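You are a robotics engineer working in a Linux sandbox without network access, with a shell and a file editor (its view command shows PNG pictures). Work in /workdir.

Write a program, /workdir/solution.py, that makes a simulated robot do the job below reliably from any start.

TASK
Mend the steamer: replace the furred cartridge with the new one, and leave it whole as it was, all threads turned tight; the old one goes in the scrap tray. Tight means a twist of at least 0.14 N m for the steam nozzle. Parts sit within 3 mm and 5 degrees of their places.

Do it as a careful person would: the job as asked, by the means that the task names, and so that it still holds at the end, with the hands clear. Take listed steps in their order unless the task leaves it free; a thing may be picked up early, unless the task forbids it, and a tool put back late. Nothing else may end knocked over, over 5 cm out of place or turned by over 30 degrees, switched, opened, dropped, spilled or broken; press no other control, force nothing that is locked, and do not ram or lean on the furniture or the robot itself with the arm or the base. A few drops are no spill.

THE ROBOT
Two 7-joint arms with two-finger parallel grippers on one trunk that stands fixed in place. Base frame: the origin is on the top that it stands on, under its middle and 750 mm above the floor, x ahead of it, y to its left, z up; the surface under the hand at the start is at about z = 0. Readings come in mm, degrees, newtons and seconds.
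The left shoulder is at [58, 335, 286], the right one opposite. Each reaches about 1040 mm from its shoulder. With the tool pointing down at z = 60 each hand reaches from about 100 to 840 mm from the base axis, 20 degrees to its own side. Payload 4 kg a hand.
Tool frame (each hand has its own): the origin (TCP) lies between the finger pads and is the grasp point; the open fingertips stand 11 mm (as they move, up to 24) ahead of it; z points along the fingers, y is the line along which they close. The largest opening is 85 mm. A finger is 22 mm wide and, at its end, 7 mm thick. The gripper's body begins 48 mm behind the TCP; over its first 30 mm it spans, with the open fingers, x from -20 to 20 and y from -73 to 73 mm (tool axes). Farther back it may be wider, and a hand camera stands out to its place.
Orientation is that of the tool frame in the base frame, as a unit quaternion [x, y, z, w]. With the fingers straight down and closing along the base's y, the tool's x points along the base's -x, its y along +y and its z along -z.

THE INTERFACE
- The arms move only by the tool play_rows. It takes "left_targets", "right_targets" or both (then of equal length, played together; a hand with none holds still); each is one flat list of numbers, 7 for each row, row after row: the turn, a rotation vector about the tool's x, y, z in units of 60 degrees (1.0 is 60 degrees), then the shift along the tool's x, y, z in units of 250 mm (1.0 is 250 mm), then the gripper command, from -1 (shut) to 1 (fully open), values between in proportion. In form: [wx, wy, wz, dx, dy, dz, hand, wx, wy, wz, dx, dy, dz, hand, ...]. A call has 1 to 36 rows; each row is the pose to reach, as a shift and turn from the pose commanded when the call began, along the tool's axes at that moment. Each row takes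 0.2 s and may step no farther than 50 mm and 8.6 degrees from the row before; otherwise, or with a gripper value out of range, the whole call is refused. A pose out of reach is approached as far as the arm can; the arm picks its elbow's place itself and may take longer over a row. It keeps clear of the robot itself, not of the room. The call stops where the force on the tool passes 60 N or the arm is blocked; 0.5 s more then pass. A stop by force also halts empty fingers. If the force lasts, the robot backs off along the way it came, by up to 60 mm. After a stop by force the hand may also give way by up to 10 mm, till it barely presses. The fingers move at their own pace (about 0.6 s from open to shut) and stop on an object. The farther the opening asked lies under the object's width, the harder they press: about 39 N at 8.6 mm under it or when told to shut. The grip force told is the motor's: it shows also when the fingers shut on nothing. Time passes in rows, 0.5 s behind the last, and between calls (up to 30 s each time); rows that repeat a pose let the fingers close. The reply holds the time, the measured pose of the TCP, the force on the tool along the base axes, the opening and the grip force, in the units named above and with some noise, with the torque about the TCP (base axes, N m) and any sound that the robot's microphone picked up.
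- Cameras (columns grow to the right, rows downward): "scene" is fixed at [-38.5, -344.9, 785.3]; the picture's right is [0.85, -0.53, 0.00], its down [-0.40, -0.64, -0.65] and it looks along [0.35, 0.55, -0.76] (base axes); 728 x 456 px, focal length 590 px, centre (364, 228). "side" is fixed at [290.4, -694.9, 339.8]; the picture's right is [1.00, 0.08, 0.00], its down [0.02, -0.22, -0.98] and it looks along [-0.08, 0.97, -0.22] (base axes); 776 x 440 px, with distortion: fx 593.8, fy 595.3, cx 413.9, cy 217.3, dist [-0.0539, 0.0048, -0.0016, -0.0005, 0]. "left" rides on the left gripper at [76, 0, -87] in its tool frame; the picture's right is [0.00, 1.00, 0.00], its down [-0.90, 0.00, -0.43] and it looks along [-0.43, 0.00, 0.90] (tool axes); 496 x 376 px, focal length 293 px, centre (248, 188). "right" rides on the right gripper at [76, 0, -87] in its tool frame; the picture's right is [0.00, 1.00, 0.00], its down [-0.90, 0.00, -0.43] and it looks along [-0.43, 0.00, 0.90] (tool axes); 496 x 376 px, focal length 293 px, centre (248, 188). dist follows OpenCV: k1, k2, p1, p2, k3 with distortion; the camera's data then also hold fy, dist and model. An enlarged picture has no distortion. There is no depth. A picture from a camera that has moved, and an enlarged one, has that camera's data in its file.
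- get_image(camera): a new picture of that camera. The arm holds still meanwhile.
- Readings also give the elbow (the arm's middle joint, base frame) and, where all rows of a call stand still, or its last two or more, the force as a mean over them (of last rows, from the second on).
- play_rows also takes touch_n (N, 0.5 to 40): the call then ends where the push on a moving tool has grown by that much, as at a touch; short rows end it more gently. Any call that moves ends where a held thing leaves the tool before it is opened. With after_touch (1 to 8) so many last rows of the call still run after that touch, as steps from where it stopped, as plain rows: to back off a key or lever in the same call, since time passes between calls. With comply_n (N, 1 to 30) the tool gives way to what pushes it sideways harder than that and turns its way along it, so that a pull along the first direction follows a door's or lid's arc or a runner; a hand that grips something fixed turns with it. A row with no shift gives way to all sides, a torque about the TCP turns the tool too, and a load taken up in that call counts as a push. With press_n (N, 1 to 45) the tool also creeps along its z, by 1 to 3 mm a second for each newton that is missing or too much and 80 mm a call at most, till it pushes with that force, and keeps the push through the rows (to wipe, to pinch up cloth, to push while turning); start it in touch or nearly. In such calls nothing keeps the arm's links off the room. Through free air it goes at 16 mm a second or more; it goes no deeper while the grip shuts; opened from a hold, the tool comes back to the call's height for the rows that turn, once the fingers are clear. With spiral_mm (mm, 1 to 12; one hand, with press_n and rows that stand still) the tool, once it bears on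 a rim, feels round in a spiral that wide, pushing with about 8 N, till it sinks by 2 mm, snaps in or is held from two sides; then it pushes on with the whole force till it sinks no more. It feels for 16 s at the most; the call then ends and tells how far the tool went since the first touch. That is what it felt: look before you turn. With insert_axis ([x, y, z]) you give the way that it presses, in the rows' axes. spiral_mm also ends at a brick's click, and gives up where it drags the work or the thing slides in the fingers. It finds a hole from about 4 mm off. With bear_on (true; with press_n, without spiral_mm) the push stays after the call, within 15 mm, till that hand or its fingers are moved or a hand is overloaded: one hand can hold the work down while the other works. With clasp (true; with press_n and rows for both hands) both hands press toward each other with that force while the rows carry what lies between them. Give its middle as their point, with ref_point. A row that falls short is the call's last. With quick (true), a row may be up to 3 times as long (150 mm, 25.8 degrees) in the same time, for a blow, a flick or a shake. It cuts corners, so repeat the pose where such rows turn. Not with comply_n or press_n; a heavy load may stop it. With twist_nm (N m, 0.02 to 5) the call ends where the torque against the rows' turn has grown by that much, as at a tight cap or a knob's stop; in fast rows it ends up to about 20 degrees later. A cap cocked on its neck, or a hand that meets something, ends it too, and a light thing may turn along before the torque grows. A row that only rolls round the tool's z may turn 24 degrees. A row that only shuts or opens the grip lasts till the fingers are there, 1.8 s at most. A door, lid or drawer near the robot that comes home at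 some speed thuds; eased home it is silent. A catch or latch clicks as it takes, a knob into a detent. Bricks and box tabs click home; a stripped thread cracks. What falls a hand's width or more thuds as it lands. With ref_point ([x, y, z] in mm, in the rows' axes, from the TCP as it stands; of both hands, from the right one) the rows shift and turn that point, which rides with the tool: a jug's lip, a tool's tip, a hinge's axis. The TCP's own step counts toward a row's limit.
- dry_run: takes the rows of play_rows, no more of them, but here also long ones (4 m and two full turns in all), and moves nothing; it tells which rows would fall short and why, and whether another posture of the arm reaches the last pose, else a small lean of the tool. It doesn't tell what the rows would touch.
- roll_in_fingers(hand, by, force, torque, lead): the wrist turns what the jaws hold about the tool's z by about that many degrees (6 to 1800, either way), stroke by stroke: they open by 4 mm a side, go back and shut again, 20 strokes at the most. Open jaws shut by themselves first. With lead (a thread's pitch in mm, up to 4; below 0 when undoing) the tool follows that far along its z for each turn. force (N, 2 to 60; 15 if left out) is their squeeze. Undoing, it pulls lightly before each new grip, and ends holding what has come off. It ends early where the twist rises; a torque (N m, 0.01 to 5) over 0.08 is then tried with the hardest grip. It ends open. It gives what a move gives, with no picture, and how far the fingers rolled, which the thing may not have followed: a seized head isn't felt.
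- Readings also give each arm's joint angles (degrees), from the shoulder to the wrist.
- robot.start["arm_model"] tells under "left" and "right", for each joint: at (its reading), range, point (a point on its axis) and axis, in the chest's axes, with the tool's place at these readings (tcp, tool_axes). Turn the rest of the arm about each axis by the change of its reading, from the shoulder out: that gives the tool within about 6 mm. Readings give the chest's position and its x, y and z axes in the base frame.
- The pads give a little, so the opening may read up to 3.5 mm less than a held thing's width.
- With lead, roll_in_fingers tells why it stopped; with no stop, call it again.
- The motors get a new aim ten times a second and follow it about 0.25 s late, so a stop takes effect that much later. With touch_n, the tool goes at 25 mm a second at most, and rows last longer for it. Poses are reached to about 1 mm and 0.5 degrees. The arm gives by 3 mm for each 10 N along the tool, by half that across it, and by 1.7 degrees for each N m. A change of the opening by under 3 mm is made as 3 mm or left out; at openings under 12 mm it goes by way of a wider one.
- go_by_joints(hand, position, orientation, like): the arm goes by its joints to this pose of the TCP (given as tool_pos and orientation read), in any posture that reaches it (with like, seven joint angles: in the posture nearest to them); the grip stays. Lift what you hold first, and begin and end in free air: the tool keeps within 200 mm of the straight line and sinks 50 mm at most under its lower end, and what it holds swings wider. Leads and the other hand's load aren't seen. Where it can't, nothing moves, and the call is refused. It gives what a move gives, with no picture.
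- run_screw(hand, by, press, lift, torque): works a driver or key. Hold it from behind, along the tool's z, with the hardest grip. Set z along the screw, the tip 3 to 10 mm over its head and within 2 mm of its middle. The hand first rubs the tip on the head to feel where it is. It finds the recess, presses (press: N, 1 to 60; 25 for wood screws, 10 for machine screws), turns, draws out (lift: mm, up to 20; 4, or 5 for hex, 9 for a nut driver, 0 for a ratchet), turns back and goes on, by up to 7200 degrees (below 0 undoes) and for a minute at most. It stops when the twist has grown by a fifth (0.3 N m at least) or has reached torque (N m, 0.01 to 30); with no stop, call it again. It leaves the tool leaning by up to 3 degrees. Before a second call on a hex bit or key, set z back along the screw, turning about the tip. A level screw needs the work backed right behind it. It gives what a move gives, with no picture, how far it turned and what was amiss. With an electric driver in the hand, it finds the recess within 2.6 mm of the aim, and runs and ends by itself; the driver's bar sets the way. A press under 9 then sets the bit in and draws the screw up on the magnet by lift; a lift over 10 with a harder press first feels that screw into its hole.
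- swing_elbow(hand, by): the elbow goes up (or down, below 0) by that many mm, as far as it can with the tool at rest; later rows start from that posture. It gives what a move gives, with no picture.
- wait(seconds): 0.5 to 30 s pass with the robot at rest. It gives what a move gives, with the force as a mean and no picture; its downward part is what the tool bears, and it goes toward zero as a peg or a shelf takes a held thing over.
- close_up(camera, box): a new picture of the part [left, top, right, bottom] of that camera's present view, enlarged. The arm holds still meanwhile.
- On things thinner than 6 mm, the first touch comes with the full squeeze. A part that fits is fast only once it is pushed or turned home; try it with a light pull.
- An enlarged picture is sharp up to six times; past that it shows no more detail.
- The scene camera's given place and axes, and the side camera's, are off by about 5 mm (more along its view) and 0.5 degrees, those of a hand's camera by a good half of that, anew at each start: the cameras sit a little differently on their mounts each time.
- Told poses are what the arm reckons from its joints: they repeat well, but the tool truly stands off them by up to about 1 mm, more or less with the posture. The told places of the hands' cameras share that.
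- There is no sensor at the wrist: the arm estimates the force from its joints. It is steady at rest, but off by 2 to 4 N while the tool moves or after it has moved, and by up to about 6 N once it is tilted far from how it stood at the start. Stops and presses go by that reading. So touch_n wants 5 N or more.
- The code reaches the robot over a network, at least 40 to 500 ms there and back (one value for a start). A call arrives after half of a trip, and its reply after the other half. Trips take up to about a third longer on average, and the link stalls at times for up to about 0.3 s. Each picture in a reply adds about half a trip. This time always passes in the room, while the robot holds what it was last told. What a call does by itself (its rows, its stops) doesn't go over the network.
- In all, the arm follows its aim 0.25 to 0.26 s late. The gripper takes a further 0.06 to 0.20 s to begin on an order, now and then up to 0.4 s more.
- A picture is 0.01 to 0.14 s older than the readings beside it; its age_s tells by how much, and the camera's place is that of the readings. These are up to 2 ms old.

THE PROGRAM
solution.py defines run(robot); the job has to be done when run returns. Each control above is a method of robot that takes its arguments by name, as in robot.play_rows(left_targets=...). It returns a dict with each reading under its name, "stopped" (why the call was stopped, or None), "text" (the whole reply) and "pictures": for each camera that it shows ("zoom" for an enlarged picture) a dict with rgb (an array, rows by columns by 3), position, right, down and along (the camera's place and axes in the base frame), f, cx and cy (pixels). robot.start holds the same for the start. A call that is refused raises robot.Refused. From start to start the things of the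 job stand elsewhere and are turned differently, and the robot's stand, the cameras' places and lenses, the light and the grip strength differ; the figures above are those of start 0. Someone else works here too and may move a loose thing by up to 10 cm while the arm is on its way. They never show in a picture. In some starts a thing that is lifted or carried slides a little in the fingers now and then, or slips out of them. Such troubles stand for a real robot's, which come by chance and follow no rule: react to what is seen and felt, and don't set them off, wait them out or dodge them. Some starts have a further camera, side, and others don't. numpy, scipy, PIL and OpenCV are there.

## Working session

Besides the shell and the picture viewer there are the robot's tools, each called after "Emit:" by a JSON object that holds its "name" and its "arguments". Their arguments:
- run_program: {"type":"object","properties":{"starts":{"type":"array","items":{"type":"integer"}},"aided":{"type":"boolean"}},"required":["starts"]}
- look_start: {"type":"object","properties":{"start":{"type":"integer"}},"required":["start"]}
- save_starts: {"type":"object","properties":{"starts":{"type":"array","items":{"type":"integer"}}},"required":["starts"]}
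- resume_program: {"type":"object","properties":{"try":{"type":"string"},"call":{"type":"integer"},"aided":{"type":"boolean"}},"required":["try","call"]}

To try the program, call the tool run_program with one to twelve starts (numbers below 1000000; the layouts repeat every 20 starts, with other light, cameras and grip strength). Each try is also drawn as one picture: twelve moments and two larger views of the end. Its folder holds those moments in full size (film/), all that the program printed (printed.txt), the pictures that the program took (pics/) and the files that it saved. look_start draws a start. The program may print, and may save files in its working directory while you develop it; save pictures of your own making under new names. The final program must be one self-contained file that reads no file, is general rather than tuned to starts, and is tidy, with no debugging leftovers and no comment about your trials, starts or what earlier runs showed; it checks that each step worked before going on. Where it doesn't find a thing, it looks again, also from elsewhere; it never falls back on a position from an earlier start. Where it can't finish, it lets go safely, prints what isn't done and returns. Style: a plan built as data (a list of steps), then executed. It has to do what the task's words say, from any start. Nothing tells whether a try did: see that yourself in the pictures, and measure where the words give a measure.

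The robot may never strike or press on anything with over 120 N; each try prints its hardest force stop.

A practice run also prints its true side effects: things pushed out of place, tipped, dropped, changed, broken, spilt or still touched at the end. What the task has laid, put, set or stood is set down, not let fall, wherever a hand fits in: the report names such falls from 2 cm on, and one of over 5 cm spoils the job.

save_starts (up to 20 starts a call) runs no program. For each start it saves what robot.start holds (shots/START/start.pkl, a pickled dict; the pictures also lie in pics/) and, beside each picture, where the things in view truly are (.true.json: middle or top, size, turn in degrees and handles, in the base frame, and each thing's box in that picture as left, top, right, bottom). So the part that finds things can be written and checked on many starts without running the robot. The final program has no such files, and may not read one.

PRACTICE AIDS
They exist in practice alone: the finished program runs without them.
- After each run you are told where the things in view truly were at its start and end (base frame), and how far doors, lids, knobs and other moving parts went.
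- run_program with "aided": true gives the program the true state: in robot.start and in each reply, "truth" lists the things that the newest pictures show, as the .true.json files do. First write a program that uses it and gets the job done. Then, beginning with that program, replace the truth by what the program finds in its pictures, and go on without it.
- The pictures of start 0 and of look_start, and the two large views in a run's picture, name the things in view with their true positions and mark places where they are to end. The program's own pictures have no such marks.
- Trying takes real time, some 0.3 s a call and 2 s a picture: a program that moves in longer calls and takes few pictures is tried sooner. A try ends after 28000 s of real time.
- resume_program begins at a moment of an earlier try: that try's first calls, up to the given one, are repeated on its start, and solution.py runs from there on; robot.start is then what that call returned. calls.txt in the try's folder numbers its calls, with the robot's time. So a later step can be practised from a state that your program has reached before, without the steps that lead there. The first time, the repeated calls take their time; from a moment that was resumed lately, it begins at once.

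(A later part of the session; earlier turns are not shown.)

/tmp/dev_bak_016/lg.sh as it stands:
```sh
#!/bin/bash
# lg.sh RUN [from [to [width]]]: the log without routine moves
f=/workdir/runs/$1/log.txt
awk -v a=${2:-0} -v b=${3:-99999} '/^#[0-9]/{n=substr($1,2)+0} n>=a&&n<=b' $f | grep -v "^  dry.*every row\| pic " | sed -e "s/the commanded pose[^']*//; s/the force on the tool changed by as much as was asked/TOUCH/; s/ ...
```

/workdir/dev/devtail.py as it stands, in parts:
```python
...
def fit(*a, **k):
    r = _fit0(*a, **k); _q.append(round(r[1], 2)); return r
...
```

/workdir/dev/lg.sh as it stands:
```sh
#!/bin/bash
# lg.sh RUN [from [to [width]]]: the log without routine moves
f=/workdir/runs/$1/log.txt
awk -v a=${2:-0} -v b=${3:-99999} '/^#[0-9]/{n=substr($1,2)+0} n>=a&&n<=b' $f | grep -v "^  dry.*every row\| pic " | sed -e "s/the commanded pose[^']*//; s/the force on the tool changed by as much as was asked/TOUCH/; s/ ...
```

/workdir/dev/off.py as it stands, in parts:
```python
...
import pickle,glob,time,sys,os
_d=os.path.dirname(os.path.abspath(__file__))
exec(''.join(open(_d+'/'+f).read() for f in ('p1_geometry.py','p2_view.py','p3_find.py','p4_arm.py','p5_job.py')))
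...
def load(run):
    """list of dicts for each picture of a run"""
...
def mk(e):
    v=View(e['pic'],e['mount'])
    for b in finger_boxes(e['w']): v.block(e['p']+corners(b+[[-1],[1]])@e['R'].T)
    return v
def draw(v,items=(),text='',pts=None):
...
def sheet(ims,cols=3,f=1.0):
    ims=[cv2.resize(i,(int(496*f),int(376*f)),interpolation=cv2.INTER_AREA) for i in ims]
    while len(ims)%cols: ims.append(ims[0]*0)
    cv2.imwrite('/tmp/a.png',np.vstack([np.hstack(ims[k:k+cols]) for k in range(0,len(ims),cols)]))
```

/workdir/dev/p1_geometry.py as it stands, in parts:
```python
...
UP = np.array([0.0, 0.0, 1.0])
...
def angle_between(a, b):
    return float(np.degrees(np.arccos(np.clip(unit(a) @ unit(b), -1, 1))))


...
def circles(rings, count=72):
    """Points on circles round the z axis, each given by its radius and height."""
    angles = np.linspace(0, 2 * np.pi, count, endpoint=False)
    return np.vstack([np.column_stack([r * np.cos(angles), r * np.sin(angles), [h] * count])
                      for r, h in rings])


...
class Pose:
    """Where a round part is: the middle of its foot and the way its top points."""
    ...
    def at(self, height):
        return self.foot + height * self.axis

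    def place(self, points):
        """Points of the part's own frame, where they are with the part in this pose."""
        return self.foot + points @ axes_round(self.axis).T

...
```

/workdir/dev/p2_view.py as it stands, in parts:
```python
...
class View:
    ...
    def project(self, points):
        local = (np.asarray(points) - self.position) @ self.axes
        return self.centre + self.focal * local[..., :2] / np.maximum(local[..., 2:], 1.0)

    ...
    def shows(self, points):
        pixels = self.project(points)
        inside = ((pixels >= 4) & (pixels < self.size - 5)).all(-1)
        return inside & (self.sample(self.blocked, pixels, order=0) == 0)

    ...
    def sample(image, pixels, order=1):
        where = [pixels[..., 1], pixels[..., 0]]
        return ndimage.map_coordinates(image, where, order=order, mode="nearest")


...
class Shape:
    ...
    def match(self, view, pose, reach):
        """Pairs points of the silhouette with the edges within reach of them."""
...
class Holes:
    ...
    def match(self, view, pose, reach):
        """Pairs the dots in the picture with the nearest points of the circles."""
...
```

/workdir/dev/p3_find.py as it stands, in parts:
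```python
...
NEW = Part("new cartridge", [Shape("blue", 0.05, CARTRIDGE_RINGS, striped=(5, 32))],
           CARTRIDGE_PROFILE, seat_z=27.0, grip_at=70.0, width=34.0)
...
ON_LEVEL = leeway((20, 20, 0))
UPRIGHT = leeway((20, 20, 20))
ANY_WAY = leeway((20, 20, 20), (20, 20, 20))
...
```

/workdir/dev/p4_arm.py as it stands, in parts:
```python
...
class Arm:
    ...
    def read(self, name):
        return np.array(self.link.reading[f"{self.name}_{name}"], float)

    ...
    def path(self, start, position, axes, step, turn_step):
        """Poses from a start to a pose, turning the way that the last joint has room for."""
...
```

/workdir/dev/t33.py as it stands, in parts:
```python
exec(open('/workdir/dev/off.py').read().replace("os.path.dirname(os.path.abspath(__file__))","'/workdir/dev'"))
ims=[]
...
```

View /tmp/a.png

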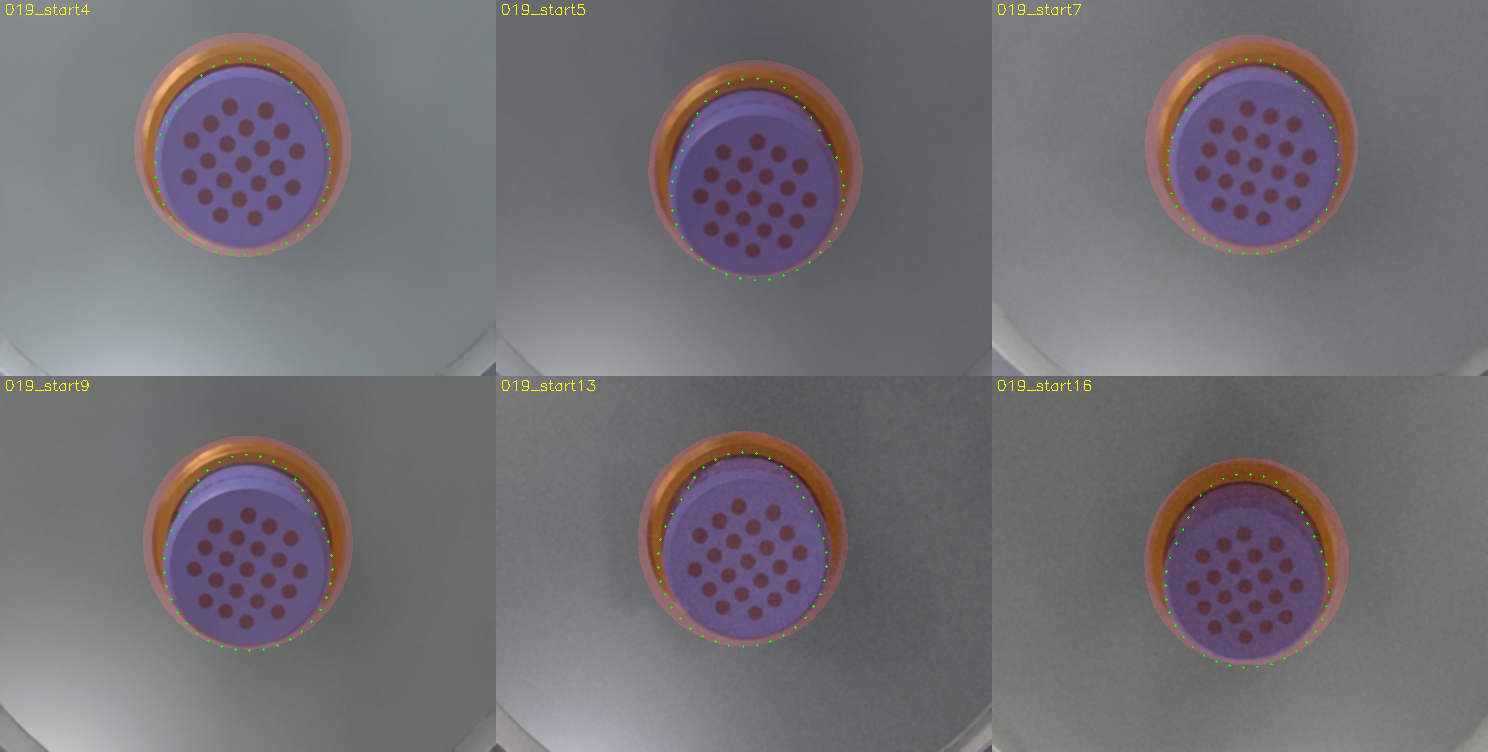

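```bash
cd /workdir && dev/lg.sh 019_start9 144 165 330 | head -30; echo; dev/lg.sh 019_start5 150 170 260 | head -30
```

```text
#144 stand>release l t=249.4 p=[357.9 356.3 144. ] e=[-0.1 -0.5 0.3] y=-176 l=[ 0. -0.] F=[-2.2 -0.7 -1.6] Tz=-0.05 w=56.1 q7=-6 
#145 travel>rise l t=250.2 p=[357.8 356.4 147.9] e=[-0.15 -0.15 -0.1 ] y=-176 l=[ 0. -0.] F=[-1.7 0.5 -0.5] Tz=-0.06 w=56.1 q7=-5 
#146 visit>travel l t=251.2 p=[313.1 352.4 164.7] e=[-0.15 0.13 -0.3 ] y=-174 l=[ 0.13 -0.22] F=[ 0.9 1.1 -0.4] Tz=0.03 w=56.1 q7=-4 
 SIGHT old cartridge True 2 0.91 0.91 [358.4 356.22 42.64] tilt=0.0 TRUE c=[357.0, 357.0, 39.0] tilt=0 yaw=-65.0
===== push the new cartridge home
#149 change_arms>rest l t=253.4 p=[313.6 350.9 330.3] e=[ 0.35 -1.37 0.3 ] y=-175 l=[ 0.12 -0.11] F=[-2.2 -0.4 -1.3] Tz=0.0 w=56.1 q7=2 
#150 change_arms>rest l t=256.0 p=[329.7 620.6 379.4] e=[-0.3 0.6 -0.6] y=-132 l=[-0.15 0.06] F=[-1.8 -1.2 -1.1] Tz=0.19 w=56.1 q7=1 
#152 visit>travel r t=269.6 p=[179.6 274. 168.9] e=[ 2.97 -21.44 3.9 ] y=-103 l=[-0.18 -0.14] F=[-1.1 0.3 0.5] Tz=-0.03 w=76.8 q7=-11 ['right hand out of reach, approached as far as the arm can: row 22 (row 22: the arm would meet the other arm; short by 6.0 mm and 1.0 degrees)']
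!!!!! TROUBLE something is in the way of the right arm
===== draw back
#153 recover>rest l t=270.4 p=[329.7 620. 379.5] e=[-0.3 0. -0.5] y=-132 l=[ 0. -0.] F=[-2. -1.4 -0.4] Tz=0.21 w=56.1 q7=1 
#154 recover r t=271.2 p=[179.9 273.8 170.7] e=[ 0.42 -0.36 -48.2 ] y=-103 l=[ 0.07 -0.09] F=[-1.6 0.5 0.7] Tz=-0.15 w=76.8 q7=-11 ['right hand out of reach, approached as far as the arm can: row 1 (row 1: the arm would meet the other arm; short by 9.0 mm and 0.0 degrees)']
===== push the new cartridge home
 dry choose>reaches right hand would fall short: row 2, 3, 4, 5 (row 2: the arm would meet the other arm; short by 35.0 mm and 21.0 degrees; another posture of the arm re
 dry choose>reaches right hand would fall short: row 2, 3, 4, 5, 6 (row 2: the arm would meet the other arm; short by 23.0 mm and 24.0 degrees; another posture of the arm
 dry choose>reaches right hand would fall short: row 2, 3, 4, 5, 6, 7 (row 2: the arm would meet the other arm; short by 17.0 mm and 25.0 degrees; another posture of the 
 dry choose>reaches right hand would fall short: row 2, 3, 4 (row 2: the arm would meet the other arm; short by 70.0 mm and 27.0 degrees; another posture of the arm reach
 dry choose>reaches right hand would fall short: row 2, 3, 4, 5, 6 (row 2: the arm would meet the other arm; short by 23.0 mm and 21.0 degrees; no clear posture reaches t
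 dry choose>reaches right hand would fall short: row 2, 3, 4, 5 (row 2: the arm would meet the other arm; short by 35.0 mm and 28.0 degrees; another posture of the arm re
 dry choose>reaches right hand would fall short: row 2, 3, 4, 5, 6 (row 2: the arm would meet the other arm; short by 23.0 mm and 29.0 degrees; another posture of the arm
 dry choose>reaches right hand would fall short: row 2, 3, 4 (row 2: the arm would meet the other arm; short by 70.0 mm and 12.0 degrees; another posture of the arm reach
 dry choose>reaches right hand would fall short: row 2, 3, 4, 5, 6, 7 (row 2: the arm would meet the other arm; short by 13.0 mm and 22.0 degrees; another posture of the 
 dry choose>reaches right hand would fall short: row 2, 3, 4, 5 (row 2: the arm would meet the other arm; short by 35.0 mm and 24.0 degrees; another posture of the arm re
 dry choose>reaches right hand would fall short: row 2, 3, 4, 5 (row 2: the arm would meet the other arm; short by 47.0 mm and 10.0 degrees; no clear posture reaches the 
 dry choose>reaches right hand would fall short: row 3, 4, 5 (row 3: joint 4 at its end (1 is at the shoulder); short by 40.0 mm and 14.0 degrees; no clear posture reache
 dry choose>reaches right hand would fall short: row 3, 4, 5, 6 (row 3: joint 4 at its end (1 is at the shoulder); short by 4.0 mm and 1.0 degrees; no clear posture reach

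 SIGHT new cartridge True 2 0.99 1.0 [224.16 261.31 43.28] tilt=0.0 TRUE c=[226.0, 261.0, 43.0] tilt=0 yaw=-95.0
#151 pick_up>grasp r t=237.2 p=[224.5 260.6 148. ] e=[ 0.34 -0.71 -0.28] y=-105 l=[ 0. -0.] F=[ 0.4 -2.7 -0.3] Tz=0.01 w=56.9 q7=-3 
#152 grasp>feel r t=240.7 p=[224.3 260.8 77.1] e=[ 0.14 -0.51 -1.18] y=-105 l=[ 0. -0.] F=[ 0.9 -1.6 0.1] Tz=0.36 w=56.9 q7=-4 {'touch_n': 10.0} 
 SIGHT new cartridge True 2 0.97 0.97 [224.22 261.08 43.27] tilt=0.0 TRUE c=[226.0, 261.0, 43.0] tilt=0 yaw=-95.0
#154 shut_on>grip r t=242.1 p=[224.3 260.9 77.6] e=[ 0.11 -0.31 -0.44] y=-105 l=[ 0. -0.] F=[ 0.8 -1.6 0.2] Tz=0.36 w=33.6 q7=-4 
#155 pick_up>lift r t=244.2 p=[224.4 260.5 93.8] e=[ 0.21 -0.71 -0.24] y=-105 l=[ 0. -0.] F=[-0.6 -0.3 -1.2] Tz=0.16 w=33.6 q7=-3 
#156 pick_up>lift r t=247.2 p=[224.3 261.1 138.1] e=[ 0.11 -0.11 0.06] y=-105 l=[ 0.16 -0.02] F=[ 1.1 -1.7 0.5] Tz=0.07 w=33.6 q7=-3 
#157 lift>rise r t=248.5 p=[224. 261. 192.9] e=[-0.21 -0.19 -0.44] y=-105 l=[ 0. -0.] F=[-0.2 -1.3 -2.9] Tz=0.06 w=33.6 q7=-3 
#158 visit>travel r t=250.9 p=[241.1 62.2 193.3] e=[ -9.14 114.29 -0.04] y=-117 l=[ 0.06 -0.1 ] F=[ 0. -1.7 0.7] Tz=0.31 w=0.0 q7=-5 ['heard: thud', 'row9: the held thing left the tool; ']
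!!!!! TROUBLE the new cartridge has slipped out of the fingers
===== draw back
#159 recover>rest l t=251.6 p=[329.7 620.1 380.1] e=[-0.3 0.1 0.1] y=-132 l=[ 0.26 -0.01] F=[-0.6 1.3 0.7] Tz=-0.11 w=85.2 q7=-0 
#160 recover>grip r t=252.8 p=[241.1 62.2 193.1] e=[ 0. 0. -0.2] y=-117 l=[ 0. -0.] F=[-0.3 -2.1 0.4] Tz=0.27 w=55.9 q7=-5 
#161 recover r t=254.4 p=[241.7 61.9 243.2] e=[ 0.69 -0.25 -0.1 ] y=-117 l=[ 0. -0.] F=[-0.6 -0.6 0.2] Tz=0.21 w=55.9 q7=-5 
===== push the new cartridge home
 SIGHT new cartridge True 2 0.95 0.95 [238.78 111.26 35.01] tilt=0.0 TRUE c=[239.0, 111.0, 35.0] tilt=0 yaw=-125.0
#165 line_up>travel r t=256.6 p=[238.5 111.4 147.7] e=[-0.28 0.14 -0.31] y=-97 l=[-0.02 -0.32] F=[ 0.7 -2.5 -1.7] Tz=0.2 w=55.9 q7=8 
#166 travel>feel r t=257.5 p=[238.5 111.5 139.9] e=[-0.28 0.24 -0.11] y=-97 l=[ 0.07 -0.25] F=[-0.1 0.4 -1.6] Tz=0.42 w=55.9 q7=8 {'touch_n': 10.0} 
 SIGHT new cartridge True 2 0.95 1.0 [238.28 110.89 34.67] tilt=0.0 TRUE c=[239.0, 111.0, 35.0] tilt=0 yaw=-125.0
#168 pick_up>grasp r t=258.5 p=[238.6 111.8 140.3] e=[0.32 0.91 0.63] y=-97 l=[ 0.15 -0.17] F=[-0.2 0.5 -1.6] Tz=0.42 w=55.9 q7=8 
#169 grasp>feel r t=261.8 p=[238.1 111.6 69.5] e=[-0.18 0.71 -0.17] y=-96 l=[-0.08 0.09] F=[-0.4 -1.9 0.5] Tz=0.28 w=55.9 q7=7 {'touch_n': 10.0} 
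 SIGHT new cartridge True 2 0.99 0.99 [238.42 110.9 35.23] tilt=0.0 TRUE c=[239.0, 111.0, 35.0] tilt=0 yaw=-125.0
```

```bash
cd /workdir && dev/lg.sh 019_start5 190 218 200 | grep -v dry | head -50
```

```text
#190 recover>rest l t=293.8 p=[329.7 620.1 380. ] e=[-0.3 0.1 0. ] y=-132 l=[ 0.26 -0.01] F=[-0.6 1.2 0.3] Tz=-0.08 w=85.2 q7=-0 
#191 recover r t=295.5 p=[250.7 -52. 215.5] e=[0.45 0.24 0.5 ] y=-123 l=[-0.11 0.2 ] F=[ 0.2 -1.8 -0.2] Tz=0.09 w=56.4 q7=-0 
===== push the new cartridge home
 SIGHT new cartridge True 2 0.94 0.94 [276.25 -13.63 64.05] tilt=0.0 TRUE c=[276.0, -14.0, 62.0] tilt=0 yaw=-151.0
#195 line_up>travel r t=298.1 p=[276.4 -14.1 169.1] e=[ 0.15 -0.47 0.05] y=-124 l=[-0.1 -0.05] F=[ 2.4 -1.3 0.1] Tz=0.15 w=56.4 q7=-2 
 SIGHT new cartridge True 15 0.65 0.8 [272.7 -18.33 63.37] tilt=13.2 TRUE c=[276.0, -14.0, 62.0] tilt=0 yaw=-151.0
#198 line_up>travel r t=299.8 p=[271.8 -20.8 169.2] e=[-0.2 -0.9 -0.26] y=-124 l=[ 3.81 -2.51] F=[-0.1 -0.9 0.6] Tz=0.21 w=56.4 q7=-2 
 SIGHT new cartridge True 1 0.82 0.82 [273.38 -17.35 63.65] tilt=9.6 TRUE c=[276.0, -14.0, 62.0] tilt=0 yaw=-151.0
#200 pick_up>grasp r t=300.9 p=[268.1 -25.1 169.5] e=[-0.57 -0.65 0.08] y=-124 l=[ 6.8 -4.68] F=[ 0.1 -2. 0.5] Tz=0.29 w=56.4 q7=-2 
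#201 grasp>feel r t=304.2 p=[273.7 -16.5 99.7] e=[-0.65 -0.62 -0.48] y=-124 l=[ 6.74 -4.58] F=[ 1.2 -3.1 -0.6] Tz=0.48 w=56.4 q7=-5 {'touch_n': 10.0} 
 SIGHT new cartridge True 20 0.8 0.8 [272. -20.06 61.8 ] tilt=14.5 TRUE c=[276.0, -14.0, 62.0] tilt=0 yaw=-151.0
#203 shut_on>grip r t=306.2 p=[273.8 -16.5 100.2] e=[-0.39 -0.46 0.14] y=-124 l=[ 6.8 -4.68] F=[ 1.3 -3.4 -0.3] Tz=0.39 w=33.6 q7=-5 
#204 pick_up>lift r t=308.4 p=[274.1 -16. 111.7] e=[-1.11 -1.71 -4.23] y=-124 l=[ 6.17 -4.24] F=[ -0.9 -4.9 -13.1] Tz=0.25 w=33.6 q7=-4 
#205 pick_up>lift r t=311.2 p=[278.3 -9.6 160. ] e=[ 0.28 -0.11 0.42] y=-124 l=[ 7.01 -4.58] F=[ 1.7 -2.2 -2.1] Tz=0.08 w=33.6 q7=-3 
#206 lift>rise r t=312.5 p=[278.3 -9.6 200.9] e=[ 0.22 -0.09 0.37] y=-124 l=[ 7.01 -4.58] F=[ 1. -0.6 -3.3] Tz=0.19 w=33.6 q7=-2 
 HOLD new cartridge 3 1.0 [-22.97 0.81 69.7 ] [ 0.39 -0.01 -0.92] -> [-9.24 -0.46 73.13] [ 0.16 0. -0.99] [279.03 -7.75 162.2 ] tilt=0.8 TRUE c=[280.0, -7.0, 162.0] tilt=2 yaw=-151.0
#209 stand>travel r t=315.1 p=[168.5 97.4 200. ] e=[-0.37 -0.43 0.18] y=-123 l=[ 7.24 -4.95] F=[ 0. -0.8 -1.5] Tz=0.25 w=33.6 q7=-29 
 HOLD new cartridge 1 1.0 [-9.24 -0.46 73.13] [ 0.16 0. -0.99] -> [-9.47 -0.33 73.14] [ 0.16 0. -0.99] [169.58 99.29 161.27] tilt=0.6 TRUE c=[171.0, 100.0, 162.0] tilt=1 yaw=-151.0
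#211 lower_onto>travel r t=315.9 p=[168.4 96.7 199.4] e=[-0.3 -1.06 -0.45] y=-124 l=[ 7.64 -5.28] F=[ 0.8 0.5 -0.6] Tz=0.23 w=33.6 q7=-30 
#212 travel>feel r t=320.9 p=[168.2 97.5 93.9] e=[-0.5 -0.26 0.19] y=-124 l=[ 7.59 -5.43] F=[ 0.5 -2.2 -1.1] Tz=0.48 w=33.6 q7=-34 {'touch_n': 10.0} 
#213 lower_onto>feel r t=324.3 p=[168.3 98.5 75.3] e=[-0.4 0.74 9.59] y=-124 l=[ 7.74 -5.48] F=[-0.7 -2.3 0.4] Tz=0.3 w=33.6 q7=-35 {'touch_n': 10.0} ["row14: TOUCH; 's line, as far along as the tool 
#214 lower_onto>feel r t=326.2 p=[168.4 97.5 75.4] e=[-0.19 -0.46 7.07] y=-124 l=[ 8.05 -5.58] F=[-1. -3.1 0.3] Tz=0.27 w=33.6 q7=-35 {'touch_n': 10.0} ["row7: TOUCH; 's line, as far along as the tool
#215 let_go>grip r t=327.3 p=[168.1 97.7 75.4] e=[-0.3 0.2 0. ] y=-124 l=[ 7.68 -5.13] F=[ 0.9 -0.9 0.1] Tz=0.2 w=56.4 q7=-35 
#216 stand>release r t=328.9 p=[161.9 88.2 144. ] e=[ 0.28 0.49 -0.38] y=-124 l=[ 7.84 -5.17] F=[-0.3 -1.7 -0.5] Tz=0.16 w=56.4 q7=-32 
 SIGHT new cartridge True 1 0.99 0.99 [169.68 100.09 35.29] tilt=179.8 TRUE c=[171.0, 100.0, 35.0] tilt=0 yaw=-151.0
!!!!! TROUBLE the new cartridge does not stand where it was put
===== draw back
#218 recover>rest l t=329.8 p=[329.7 620.1 380.1] e=[-0.3 0.1 0.1] y=-132 l=[ 0.26 -0.01] F=[-0.7 1.3 0.1] Tz=-0.08 w=85.2 q7=-0 
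```

```bash
cd /workdir && cat > dev/hd.py <<'E'
exec(open('/workdir/dev/off.py').read().replace("os.path.dirname(os.path.abspath(__file__))","'/workdir/dev'"))
E
cat > dev/t34.py <<'E'
exec(open('/workdir/dev/hd.py').read())
def blueness(view,pose,heights,lim=0.15):
        points = pose.place(circles([(NEW.radius, height) for height in heights]))
        outward = points - pose.foot - np.outer((points - pose.foot) @ pose.axis, pose.axis)
        sight = view.position - points
        facing = (outward * sight).sum(1) > lim * NEW.radius * np.linalg.norm(sight, axis=1)
        seen = points[facing & view.shows(points)]
        return (view.sample(view.measures["blue"], view.project(seen)).mean(),len(seen)) if len(seen) else (np.nan,0)
rows=[];ims=[]
for d in sorted(glob.glob('/workdir/runs/01[79]_start*')):
    run=d.split('/')[-1]
    for e in load(run):
        t=e['truth'].get('new cartridge')
        if not e['where'].endswith('sight') or not t or t['tilt']>3 or not 33<t['centre'][2]<46: continue
        c=np.array(t['centre'],float); v=mk(e)
        if not v.shows(c[None])[0] or np.linalg.norm(v.project(c)-v.size/2)>90: continue
        pose,q=fit(v,NEW.shapes,Pose(c-35*UP),UPRIGHT)
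        if q<0.6: continue
        h=np.arange(17,28,2)
        lo,hi=blueness(v,pose,h),blueness(v,pose,70-h)
        ang=angle_between(v.position-c,UP)
        rows.append((ang,lo[0],hi[0],lo[1],hi[1],run,e['n']))
        if not lo[0]<hi[0]-0.01 and lo[1] and len(ims)<6: ims.append(draw(v,[],f"{run} {e['n']} {ang:.0f}"))
rows.sort()
for r in rows[::3]: print('%.0f %.3f %.3f %d %d %s %d'%r)
sheet(ims)
E
python dev/t34.py
```

```text
5 nan nan 0 0 019_start9 189
6 nan nan 0 0 019_start18 297
8 nan nan 0 0 019_start15 145
8 nan nan 0 0 019_start4 434
9 nan nan 0 0 019_start9 299
9 nan nan 0 0 019_start13 199
10 nan nan 0 0 019_start9 353
10 nan nan 0 0 019_start7 307
10 nan nan 0 0 019_start7 144
11 nan nan 0 0 019_start15 143
11 nan nan 0 0 019_start5 398
11 nan nan 0 0 019_start9 407
12 nan nan 0 0 019_start19 453
13 nan 0.134 0 30 019_start16 215
13 nan 0.144 0 40 019_start5 341
14 0.092 0.135 25 60 019_start15 518
15 0.078 0.136 41 68 019_start15 333
18 0.084 0.135 102 114 019_start19 516
21 0.090 0.145 118 126 017_start11 140
21 0.084 0.139 118 126 019_start18 219
21 0.090 0.145 114 126 019_start7 256
21 0.094 0.145 114 126 019_start7 147
21 0.092 0.145 117 126 019_start7 201
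21 0.092 0.146 114 126 017_start7 192
21 0.094 0.146 114 126 017_start7 219
21 0.076 0.137 120 128 019_start18 377
21 0.093 0.146 116 126 019_start7 312
21 0.095 0.146 115 126 017_start7 508
21 0.094 0.146 114 126 017_start7 429
21 0.096 0.146 115 126 017_start7 403
21 0.088 0.144 120 127 019_start4 555
21 0.095 0.146 120 132 019_start4 266
21 0.088 0.144 120 130 019_start4 211
21 0.095 0.144 117 126 019_start13 316
22 0.097 0.146 118 126 017_start7 324
22 0.090 0.145 120 131 019_start17 402
22 0.093 0.145 120 132 019_start17 568
22 0.101 0.145 126 129 019_start13 259
22 0.080 0.139 121 126 019_start13 521
22 0.092 0.145 124 132 019_start17 261
22 0.081 0.140 126 132 019_start7 492
22 0.093 0.145 126 132 019_start17 363
22 0.089 0.145 128 132 019_start17 550
22 0.097 0.146 120 132 019_start9 467
23 0.082 0.139 124 130 019_start19 458
23 0.089 0.141 128 132 019_start19 221
23 0.082 0.139 126 134 019_start19 475
23 0.091 0.146 121 132 019_start9 304
23 0.104 0.147 120 132 017_start5 139
23 0.087 0.146 126 132 019_start5 167
23 0.082 0.139 126 138 019_start19 495
24 0.084 0.142 155 156 019_start13 39
26 0.086 0.142 158 162 019_start4 42
26 0.082 0.144 156 156 019_start17 40
27 0.082 0.143 162 162 019_start7 38
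28 0.104 0.146 144 148 019_start4 321
28 0.092 0.144 162 162 019_start5 37
30 0.093 0.146 150 150 017_start7 213
31 0.093 0.143 138 150 019_start18 248
31 0.097 0.144 138 147 019_start15 341
31 0.094 0.144 138 148 019_start15 468
31 0.096 0.146 138 150 019_start7 150
31 0.086 0.146 138 148 019_start7 259
31 0.094 0.146 150 155 017_start7 266
31 0.088 0.144 138 149 019_start15 400
31 0.098 0.146 138 145 017_start7 248
31 0.097 0.146 138 150 017_start7 353
32 0.095 0.146 138 150 017_start7 143
32 0.098 0.146 138 150 017_start7 406
32 0.089 0.145 138 148 017_start11 147
32 0.096 0.146 139 145 019_start4 158
32 0.089 0.143 138 144 019_start4 442
32 0.078 0.143 144 149 019_start13 469
32 0.098 0.145 139 150 019_start13 319
32 0.098 0.146 139 148 017_start7 327
32 0.090 0.146 152 156 017_start7 187
32 0.101 0.146 144 151 019_start17 498
33 0.091 0.145 143 144 019_start17 264
33 0.091 0.145 144 149 019_start17 309
33 0.097 0.145 144 144 019_start17 432
33 0.095 0.143 144 154 019_start19 224
33 0.092 0.146 155 159 017_start7 292
33 0.098 0.146 144 150 019_start9 251
33 0.097 0.147 144 148 019_start9 470
33 0.096 0.145 143 146 019_start17 411
33 0.093 0.145 144 149 019_start9 197
33 0.092 0.142 150 150 019_start19 481
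34 0.090 0.146 155 162 017_start7 345
34 0.098 0.147 144 151 019_start5 153
34 0.102 0.146 144 150 019_start5 406
35 0.102 0.147 144 151 019_start5 237
35 0.082 0.143 174 174 017_start9 8
39 0.098 0.145 161 168 019_start4 376
43 0.091 0.146 180 180 017_start9 193
43 0.092 0.146 180 180 017_start9 165
```

```bash
cd /workdir && dev/lg.sh 019_start18 440 503 190 | grep -v "dry\|recover" | cut -c1-175 | head -64
```

```text
#440 visit>travel l t=668.4 p=[223.1 23.8 191.8] e=[0.01 0.41 0.78] y=117 l=[0.12 0.2 ] F=[ 0.3 0.2 -1.6] Tz=-0.13 w=33.7 q7=-14 
 SIGHT base True 2 0.64 0.66 [243.4 -16.21 36. ] tilt=0.0 TRUE c=[244.0, -17.0, 36.0] tilt=0 yaw=-77.0
 HOLD new cartridge 1 1.0 [ 2.44 0.08 66.97] [-0. -0. -1.] -> [ 2.25 0.11 71.19] [ 0. -0. -1.] [223.93 21.79 155.6 ] tilt=0.3 TRUE c=[225.0, 20.0, 157.0] tilt=0 yaw=-54.0
#443 travel>rise l t=669.6 p=[223. 24.1 195. ] e=[-0.09 0.64 -0.22] y=117 l=[-0.12 -0.2 ] F=[-0.3 1.6 -1.9] Tz=-0.01 w=33.7 q7=-13 
#444 lower_onto>travel l t=670.6 p=[242.7 -14.5 195.1] e=[ 0.27 -0.42 -0.12] y=117 l=[-0.06 -0.1 ] F=[-0.1 2.2 -1.9] Tz=-0.05 w=33.7 q7=-15 
#445 travel>feel l t=673.1 p=[242.6 -13.7 153. ] e=[ 0.17 0.38 -0.19] y=117 l=[-0.16 -0.04] F=[ 0. 2.1 -2.2] Tz=0.05 w=33.7 q7=-19 {'touch_n': 10.0} 
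#446 lower_onto>feel l t=676.0 p=[242.9 -13.7 137.2] e=[ 0.47 0.38 47.01] y=117 l=[-0.12 -0.2 ] F=[0. 1.4 0.4] Tz=0.17 w=33.7 q7=-20 {'touch_n': 10.0} ["row11: TOUCH; 's line,
#447 lower_onto>feel l t=677.8 p=[242.9 -13.8 137. ] e=[ 0.07 -0.04 6.8 ] y=117 l=[-0.12 -0.2 ] F=[0.3 1.4 0.3] Tz=0.11 w=33.7 q7=-20 {'touch_n': 10.0} ["row6: TOUCH; 's line,
#448 insert>bear l t=680.4 p=[242.6 -14.8 107.6] e=[ -0.3 -1. -29.4] y=117 l=[-0.18 -0.29] F=[-2.3 3.6 17.4] Tz=0.06 w=33.7 q7=-23 {'press_n': 30} 
#449 insert>bear l t=683.0 p=[242.6 -14.7 97.4] e=[ 0. 0.1 -10.2] y=117 l=[-0.43 -0.27] F=[-3.5 9.3 30.4] Tz=-0.07 w=33.7 q7=-24 {'press_n': 30} 
#450 insert>bear l t=685.6 p=[242.6 -14.7 97.3] e=[ 0. 0. -0.1] y=117 l=[-0.43 -0.27] F=[-3.6 9.7 30.4] Tz=-0.06 w=33.7 q7=-24 {'press_n': 30} 
#451 let_go>grip l t=687.1 p=[242.5 -14.6 97.2] e=[-0.1 0.1 -0.1] y=117 l=[-0.43 -0.27] F=[-0.7 1.9 1.1] Tz=-0.08 w=56.4 q7=-24 
#452 insert>release l t=688.7 p=[242.3 -13.8 156.1] e=[ 0.03 0.37 -11.2 ] y=117 l=[-0.16 -0.04] F=[ 0.2 1.3 -2.5] Tz=-0.05 w=56.4 q7=-18 
#453 visit>travel l t=689.8 p=[223.1 23.7 164.5] e=[ 0.39 -0.05 -0.5 ] y=117 l=[-0.16 -0.04] F=[-0.1 0.8 0.3] Tz=0.0 w=56.4 q7=-17 
 SIGHT base True 1 0.98 0.98 [242.42 -15.89 36. ] tilt=0.0 TRUE c=[244.0, -17.0, 36.0] tilt=0 yaw=-77.0
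!!!!! TROUBLE the new cartridge is not in the neck
===== draw back
===== push the new cartridge home
 SIGHT new cartridge True 2 0.98 0.98 [243.9 -17.66 62.44] tilt=0.0 TRUE c=[244.0, -18.0, 62.0] tilt=0 yaw=-54.0
#461 line_up>travel l t=695.0 p=[244. -17.7 166.4] e=[ 0.1 -0.04 -1.04] y=117 l=[ 0. -0.] F=[ 0. 1.8 -0.5] Tz=0.07 w=56.4 q7=-18 
 SIGHT new cartridge True 17 0.66 0.8 [241.02 -12.74 61.59] tilt=11.9 TRUE c=[244.0, -18.0, 62.0] tilt=0 yaw=-54.0
#464 line_up>travel l t=697.2 p=[251.4 -31.8 164.9] e=[0.12 0.1 0.59] y=117 l=[10.56 5.66] F=[-1.2 2.9 -1. ] Tz=-0.13 w=56.4 q7=-17 
 SIGHT new cartridge True 22 0.74 0.79 [234.82 -2.78 61.41] tilt=48.3 TRUE c=[244.0, -18.0, 62.0] tilt=0 yaw=-54.0
#466 change_arms>rest l t=700.6 p=[250.8 -32. 330.8] e=[-0.48 -0.1 0.8 ] y=117 l=[10.47 5.72] F=[-0.5 1.4 -0.7] Tz=0.02 w=56.4 q7=-13 
#467 change_arms>rest l t=707.6 p=[329.6 619.6 381.6] e=[-0.4 -0.4 1.6] y=-133 l=[0.11 0.05] F=[-1.3 1.9 -2.7] Tz=0.03 w=56.4 q7=4 
!!!!! TROUBLE no hand can get at the new cartridge
===== draw back
===== push the new cartridge home
 SIGHT new cartridge False 7 0.38 0.6 TRUE c=[244.0, -18.0, 62.0] tilt=0 yaw=-54.0
#472 find>search r t=717.6 p=[335.7 20.1 415.6] e=[0.7 0.1 0.6] y=0 l=[ 0.23 22.01] F=[ 0.5 -0.7 -1.1] Tz=-0.1 w=56.4 q7=127 
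 SIGHT new cartridge True 2 0.89 0.89 [244.76 -16.94 66.92] tilt=0.0 TRUE c=[244.0, -18.0, 62.0] tilt=0 yaw=-54.0
#476 line_up>travel r t=723.0 p=[245.3 -16.7 172.1] e=[0.54 0.24 0.18] y=-120 l=[ 0.01 -0.26] F=[-1.1 0.7 -0.4] Tz=-0.05 w=56.4 q7=2 
 SIGHT new cartridge True 1 0.82 0.82 [241.5 -22.24 62.61] tilt=10.0 TRUE c=[244.0, -18.0, 62.0] tilt=0 yaw=-54.0
#479 line_up>travel r t=725.2 p=[251.6 -6.3 166.7] e=[0.13 0.68 0.68] y=-105 l=[-8.42 5.69] F=[-0.4 -1.1 -1.8] Tz=-0.13 w=56.4 q7=17 
 SIGHT new cartridge True 1 0.83 0.83 [240.79 -24.83 64.12] tilt=18.3 TRUE c=[244.0, -18.0, 62.0] tilt=0 yaw=-54.0
#481 pick_up>grasp r t=726.5 p=[255.7 5.6 164.4] e=[0.6 0.72 0.59] y=-105 l=[-16.46 7.93] F=[-1. 0. -1.4] Tz=-0.15 w=56.4 q7=15 
#482 grasp>feel r t=729.9 p=[246.1 -14.9 97.1] e=[ 0.54 0.03 -0.25] y=-105 l=[-16.39 7.84] F=[-1.4 1.1 -2. ] Tz=0.11 w=56.4 q7=15 {'touch_n': 10.0} 
 SIGHT new cartridge True 16 0.66 0.7 [232.84 -39.32 68.43] tilt=69.1 TRUE c=[244.0, -18.0, 62.0] tilt=0 yaw=-54.0
#484 shut_on>grip r t=731.9 p=[247.2 -14.1 98.7] e=[1.55 0.82 1.39] y=-105 l=[-16.15 7.75] F=[ 0.4 -0.1 1.3] Tz=-0.13 w=34.0 q7=15 
#485 pick_up>lift r t=734.1 p=[246.3 -14.9 113.4] e=[0.65 0.02 0.09] y=-105 l=[-16.16 7.73] F=[ 0.2 0.6 -1.5] Tz=-0.15 w=34.3 q7=15 
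#486 pick_up>lift r t=737.0 p=[246. -14.2 158. ] e=[0.35 0.72 0.69] y=-105 l=[-16.23 7.82] F=[-0.7 0.2 -2.9] Tz=-0.37 w=34.0 q7=15 
#487 lift>rise r t=738.2 p=[246. -14.8 197.7] e=[0.29 0. 0.81] y=-105 l=[-16.23 7.82] F=[ 0. 0.3 -2.7] Tz=-0.24 w=34.0 q7=15 
 HOLD new cartridge 16 0.62 [-44.2 -11.14 59.64] [ 0.76 0.16 -0.63] -> [-25.03 -9.66 52.87] [ 0.64 0.15 -0.76] [237.72 -23.61 173.67] tilt=58.9 TRUE c=[243.0, -18.0, 154.0] ti
#491 hand_over>travel r t=741.8 p=[380.9 110.2 214.9] e=[ 0.9 0.2 -0.1] y=-76 l=[20.33 0.14] F=[-1.6 2.2 -0.5] Tz=-0.3 w=34.0 q7=63 
#492 pick_up>hand_over l t=746.2 p=[377.9 153.7 288.4] e=[0.37 0.87 1.25] y=-90 l=[-20.6 0.3] F=[-0.9 9.9 1.2] Tz=-0.09 w=56.8 q7=-92 
 HOLD new cartridge 16 0.67 [-25.03 -9.66 52.87] [ 0.64 0.15 -0.76] -> [-24.99 -9.79 51.12] [ 0.63 0.15 -0.76] [378.38 112.07 188.52] tilt=19.5 TRUE c=[381.0, 131.0, 177.0] ti
#494 pick_up>hand_over l t=748.1 p=[379.5 144.1 265.9] e=[0.86 5.35 1.97] y=-90 l=[-20.52 0.25] F=[-3.3 17. 7.1] Tz=0.06 w=56.8 q7=-93 
#495 hand_over>feel l t=749.9 p=[380.7 137.4 251.8] e=[ 2.21 13.66 30.29] y=-90 l=[-21.84 -0.47] F=[-1.5 4.9 0. ] Tz=0.07 w=56.4 q7=-91 {'touch_n': 10.0} ["row6: TOUCH (hand o
#496 hand_over>feel l t=751.9 p=[381.4 135.2 248.5] e=[1.16 0.67 3.07] y=-90 l=[-21.92 -0.55] F=[-1. 7. 5.] Tz=0.02 w=56.8 q7=-91 {'touch_n': 10.0} 
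#497 hand_over>feel l t=753.3 p=[381.2 132.8 242.9] e=[ 2.71 9.06 21.39] y=-90 l=[-22.17 -0.52] F=[-1.1 3.9 -0.4] Tz=0.08 w=56.4 q7=-90 {'touch_n': 10.0} ["row4: TOUCH (hand o
#498 hand_over>feel l t=755.4 p=[379.9 131.5 239.6] e=[-0.49 1.41 3.1 ] y=-90 l=[-21.84 -0.5 ] F=[0.6 5.5 5.6] Tz=-0.02 w=56.4 q7=-91 {'touch_n': 10.0} 
#499 hand_over>feel l t=756.8 p=[379.5 129.2 233.6] e=[ 1.01 5.46 12.09] y=-90 l=[-22.02 -0.49] F=[0. 2.7 1. ] Tz=-0.07 w=56.4 q7=-90 {'touch_n': 10.0} ["row4: TOUCH (hand on 
#500 hand_over>feel l t=758.8 p=[379.3 126.9 230.4] e=[0.33 0.57 3.16] y=-90 l=[-21.76 -0.36] F=[-0.2 5.9 5.2] Tz=0.19 w=56.4 q7=-90 {'touch_n': 10.0} 
#501 hand_over>feel l t=759.9 p=[380. 124.8 225.1] e=[1.51 1.06 3.59] y=-90 l=[-22.18 -0.59] F=[ 0.8 9.8 13.3] Tz=0.04 w=56.8 q7=-90 {'touch_n': 10.0} 
#502 shut_on>grip l t=761.3 p=[379.5 125.5 224.4] e=[1.01 1.76 2.89] y=-90 l=[-22. -0.83] F=[ 0.4 9.4 13.3] Tz=0.06 w=0.0 q7=-90 
!!!!! TROUBLE the fingers shut to 0 mm, not on the new cartridge
===== draw back
```

```bash
cd /workdir && f(){ echo "-- $1"; dev/lg.sh 019_start$1 $2 $3 200 | grep "SIGHT new\|HOLD\|TROUBLE\|heard" | sed 's/new cartridge//; s/yaw.*//' | cut -c1-185; }; f 17 255 300; f 19 470 516; f 7 320 346
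```

```text
-- 17
 SIGHT  True 2 0.94 0.94 [279.63 110.02 34.73] tilt=0.0 TRUE c=[280.0, 111.0, 35.0] tilt=0 
 SIGHT  True 2 0.94 0.94 [277.88 106.37 28.45] tilt=0.0 TRUE c=[280.0, 111.0, 35.0] tilt=0 
 SIGHT  True 2 0.97 0.97 [280.32 110.44 36.08] tilt=0.0 TRUE c=[280.0, 111.0, 35.0] tilt=0 
 HOLD  1 1.0 [ 4.74 0.42 62.63] [ 0. 0. -1.] -> [ 4.63 0.18 63.49] [ 0. 0.01 -1. ] [280.59 110.25 158.78] tilt=0.7 TRUE c=[280.0, 111.0, 158.0] tilt=0 
 HOLD  1 1.0 [ 4.63 0.18 63.49] [ 0. 0.01 -1. ] -> [ 4.42 0.29 62.95] [ 0.01 0.01 -1. ] [281. 110.52 159.66] tilt=0.3 TRUE c=[281.0, 111.0, 159.0] tilt=0 
 SIGHT  True 2 0.95 0.95 [280.11 110.18 35.13] tilt=0.0 TRUE c=[280.0, 111.0, 35.0] tilt=0 
 SIGHT  True 2 0.94 0.94 [278.23 106.46 28.53] tilt=0.0 TRUE c=[280.0, 111.0, 35.0] tilt=0 
 SIGHT  True 2 0.97 0.97 [280.56 110.69 36.09] tilt=0.0 TRUE c=[280.0, 111.0, 35.0] tilt=0 
 HOLD  1 1.0 [ 4.88 0.02 62.12] [ 0. 0. -1.] -> [ 4.65 0.27 62.53] [ 0.01 0.01 -1. ] [280.18 111.23 159.38] tilt=0.3 TRUE c=[280.0, 111.0, 158.0] tilt=0 
 HOLD  1 1.0 [ 4.65 0.27 62.53] [ 0.01 0.01 -1. ] -> [ 4.49 -0.08 62.38] [ 0.01 0.01 -1. ] [279.59 109.62 159.77] tilt=0.1 TRUE c=[279.0, 110.0, 159.0] tilt=0 
 SIGHT  True 2 0.94 0.94 [279.94 109.21 35.21] tilt=0.0 TRUE c=[280.0, 110.0, 35.0] tilt=0 
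!!!!! TROUBLE the  sits askew in the fingers
-- 19
 SIGHT  True 2 0.91 0.91 [393.49 -74.34 33.28] tilt=0.0 TRUE c=[394.0, -74.0, 35.0] tilt=0 
 SIGHT  True 2 0.94 0.94 [394. -74.62 34.45] tilt=0.0 TRUE c=[394.0, -74.0, 35.0] tilt=0 
 SIGHT  True 2 0.99 0.99 [390.15 -71.29 29.6 ] tilt=0.0 TRUE c=[394.0, -74.0, 35.0] tilt=0 
 HOLD  1 0.86 [-4.72 1.31 74.42] [-0.01 -0. -1. ] -> [-4.71 0.55 74.64] [-0.01 -0. -1. ] [390.45 -70.53 158.89] tilt=0.2 TRUE c=[394.0, -74.0, 165.0] tilt=0 
 HOLD  1 0.9 [-4.71 0.55 74.64] [-0.01 -0. -1. ] -> [-4.77 0.68 74.55] [-0. -0. -1.] [389.88 -70.03 158.68] tilt=0.1 TRUE c=[393.0, -73.0, 164.0] tilt=0 
 SIGHT  True 2 0.91 0.91 [393.62 -74.4 34.45] tilt=0.0 TRUE c=[393.0, -74.0, 35.0] tilt=0 
!!!!! TROUBLE the  sits askew in the fingers
 SIGHT  True 2 0.91 0.91 [394.18 -74.53 35.25] tilt=0.0 TRUE c=[393.0, -74.0, 35.0] tilt=0 
 SIGHT  True 2 0.97 0.97 [390.02 -70.33 29.45] tilt=0.0 TRUE c=[393.0, -74.0, 35.0] tilt=0 
 HOLD  1 0.88 [-5.7 0.42 75.15] [-0. -0. -1.] -> [-5.75 0.62 75.03] [ 0. -0. -1.] [390. -70.71 159.18] tilt=0.1 TRUE c=[393.0, -74.0, 165.0] tilt=0 
 HOLD  1 0.88 [-5.75 0.62 75.03] [ 0. -0. -1.] -> [-5.8 0.78 74.73] [ 0. -0. -1.] [390.01 -70.77 159.17] tilt=0.2 TRUE c=[393.0, -74.0, 164.0] tilt=0 
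#513 lower_onto>travel l t=761.6 p=[394.1 -74.2 199. ] e=[ 0.16 -0.06 0.18] y=129 l=[-0.05 -0.1 ] F=[0.6 1.1 0. ] Tz=-0.03 w=24.5 q7=-3 ['heard: thud']
!!!!! TROUBLE the  has slipped out of the fingers
!!!!! TROUBLE the right arm was stopped: row1: the held thing left the tool; 
 SIGHT  True 13 0.76 0.76 [393.4 -75.95 35.05] tilt=0.0 TRUE c=[393.0, -75.0, 35.0] tilt=0 
-- 7
 HOLD  1 1.0 [ 0.42 0.46 70.17] [-0. 0. -1.] -> [ 0.51 0.03 70.07] [-0. 0. -1.] [266.21 -91.63 158.93] tilt=0.2 TRUE c=[266.0, -90.0, 159.0] tilt=0 
!!!!! TROUBLE the  is not in the neck
 SIGHT  True 2 1.0 1.0 [295.99 -55.82 63.6 ] tilt=0.0 TRUE c=[296.0, -55.0, 62.0] tilt=0 
 SIGHT  True 15 0.65 0.8 [293.32 -59.3 63.05] tilt=12.0 TRUE c=[296.0, -55.0, 62.0] tilt=0 
 SIGHT  True 15 0.76 0.79 [287.38 -70.93 62.4 ] tilt=48.2 TRUE c=[296.0, -55.0, 62.0] tilt=0 
!!!!! TROUBLE no hand can get at the 
```

```bash
cd /workdir && cat > dev/t35.py <<'E'
exec(open('/workdir/dev/hd.py').read())
ims=[]
for run,lo,hi in [('019_start17',255,268),('019_start19',470,485)]:
    for e in load(run):
        t=e['truth'].get('new cartridge')
        if not e['where'].endswith('sight') or not lo<=e['n']<=hi: continue
        c=np.array(t['centre'],float); v=mk(e)
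        pose,q=fit(v,NEW.shapes,Pose(c-35*UP),ANY_WAY)
        p2,q2=fit(v, NEW.shapes, Pose(pose.at(35) - 35 * UP),UPRIGHT, reaches=(3, 1.5, 1))
        p3,q3=fit(v, NEW.shapes, Pose(c-35*UP),ON_LEVEL)
        print(run,e['n'],e['where'][-30:],pose.at(35)-c,round(pose.tilt,1),round(q,2),p2.at(35)-c,round(q2,2),p3.at(35)-c,round(q3,2))
        ims.append(draw(v,[],f"{run} {e['n']}",pts=NEW.shapes[0].match(v,p2,1).pixels))
sheet(ims[:6])
E
python dev/t35.py
```

```text
019_start17 256 t>over_steamer>set_aside>sight [-0.58 -0.99  0.66] 1.1 0.94 [-0.37 -0.98 -0.27] 0.9 [-0.32 -0.91  0.  ] 0.93
019_start17 261 er>pick_up>grasp>line_up>sight [-0.77 -1.05  1.65] 3.3 0.94 [-2.13 -4.63 -6.55] 0.67 [-0.42 -0.8   0.  ] 0.87
019_start17 264 er_steamer>pick_up>grasp>sight [-0.48 -1.65  1.41] 4.5 0.97 [ 0.31 -0.56  1.08] 0.93 [-0.02 -1.21  0.  ] 0.88
019_start19 475 t>over_steamer>set_aside>sight [-0.44 -0.71  0.76] 3.0 0.93 [-0.58 -0.23 -1.9 ] 0.76 [ 0.17 -1.21  0.  ] 0.74
019_start19 478 er>pick_up>grasp>line_up>sight [-0.27 -0.53  1.05] 3.0 0.94 [-0.   -0.59 -0.55] 0.69 [ 0.23 -0.9   0.  ] 0.74
019_start19 481 er_steamer>pick_up>grasp>sight [-0.96 -0.25 -0.18] 4.3 0.99 [-3.84  2.73 -5.4 ] 0.78 [ 0.35 -1.5   0.  ] 0.8
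```

View /tmp/a.png

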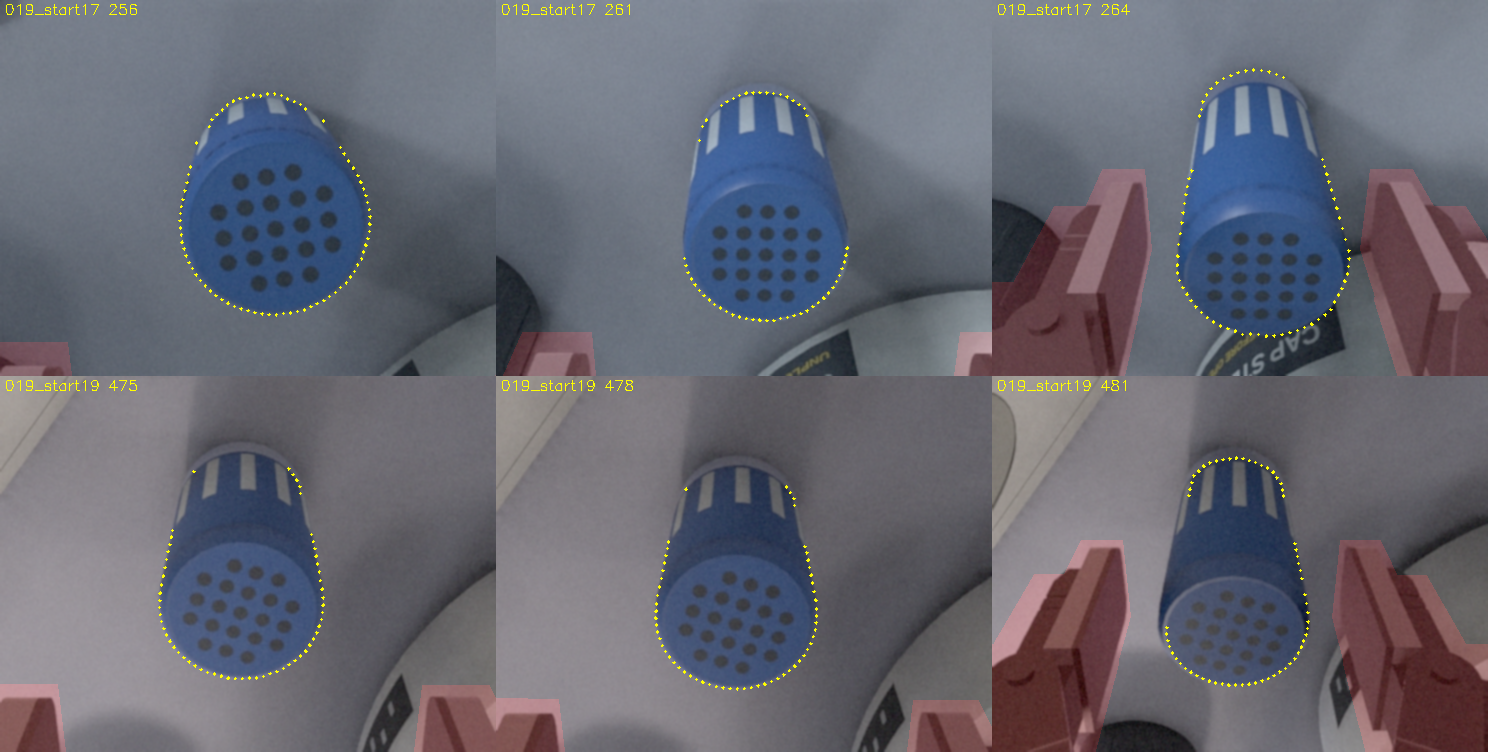

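```bash
cd /workdir && cat > dev/t36.py <<'E'
exec(open('/workdir/dev/hd.py').read())
ims=[]
for run in ['017_start1','017_start3','017_start6','017_start10','017_start12','019_start16','019_start18','017_start8','017_start2']:
    es=[e for e in load(run) if 'insert' in e['where'] and e['where'].endswith('grasp>sight')]
    e=es[0]; v=mk(e); v.blocked[:]=0
    ims.append(draw(v,[],f"{run} {e['n']}"))
sheet(ims)
E
python dev/t36.py
```

```text
(no output)
```

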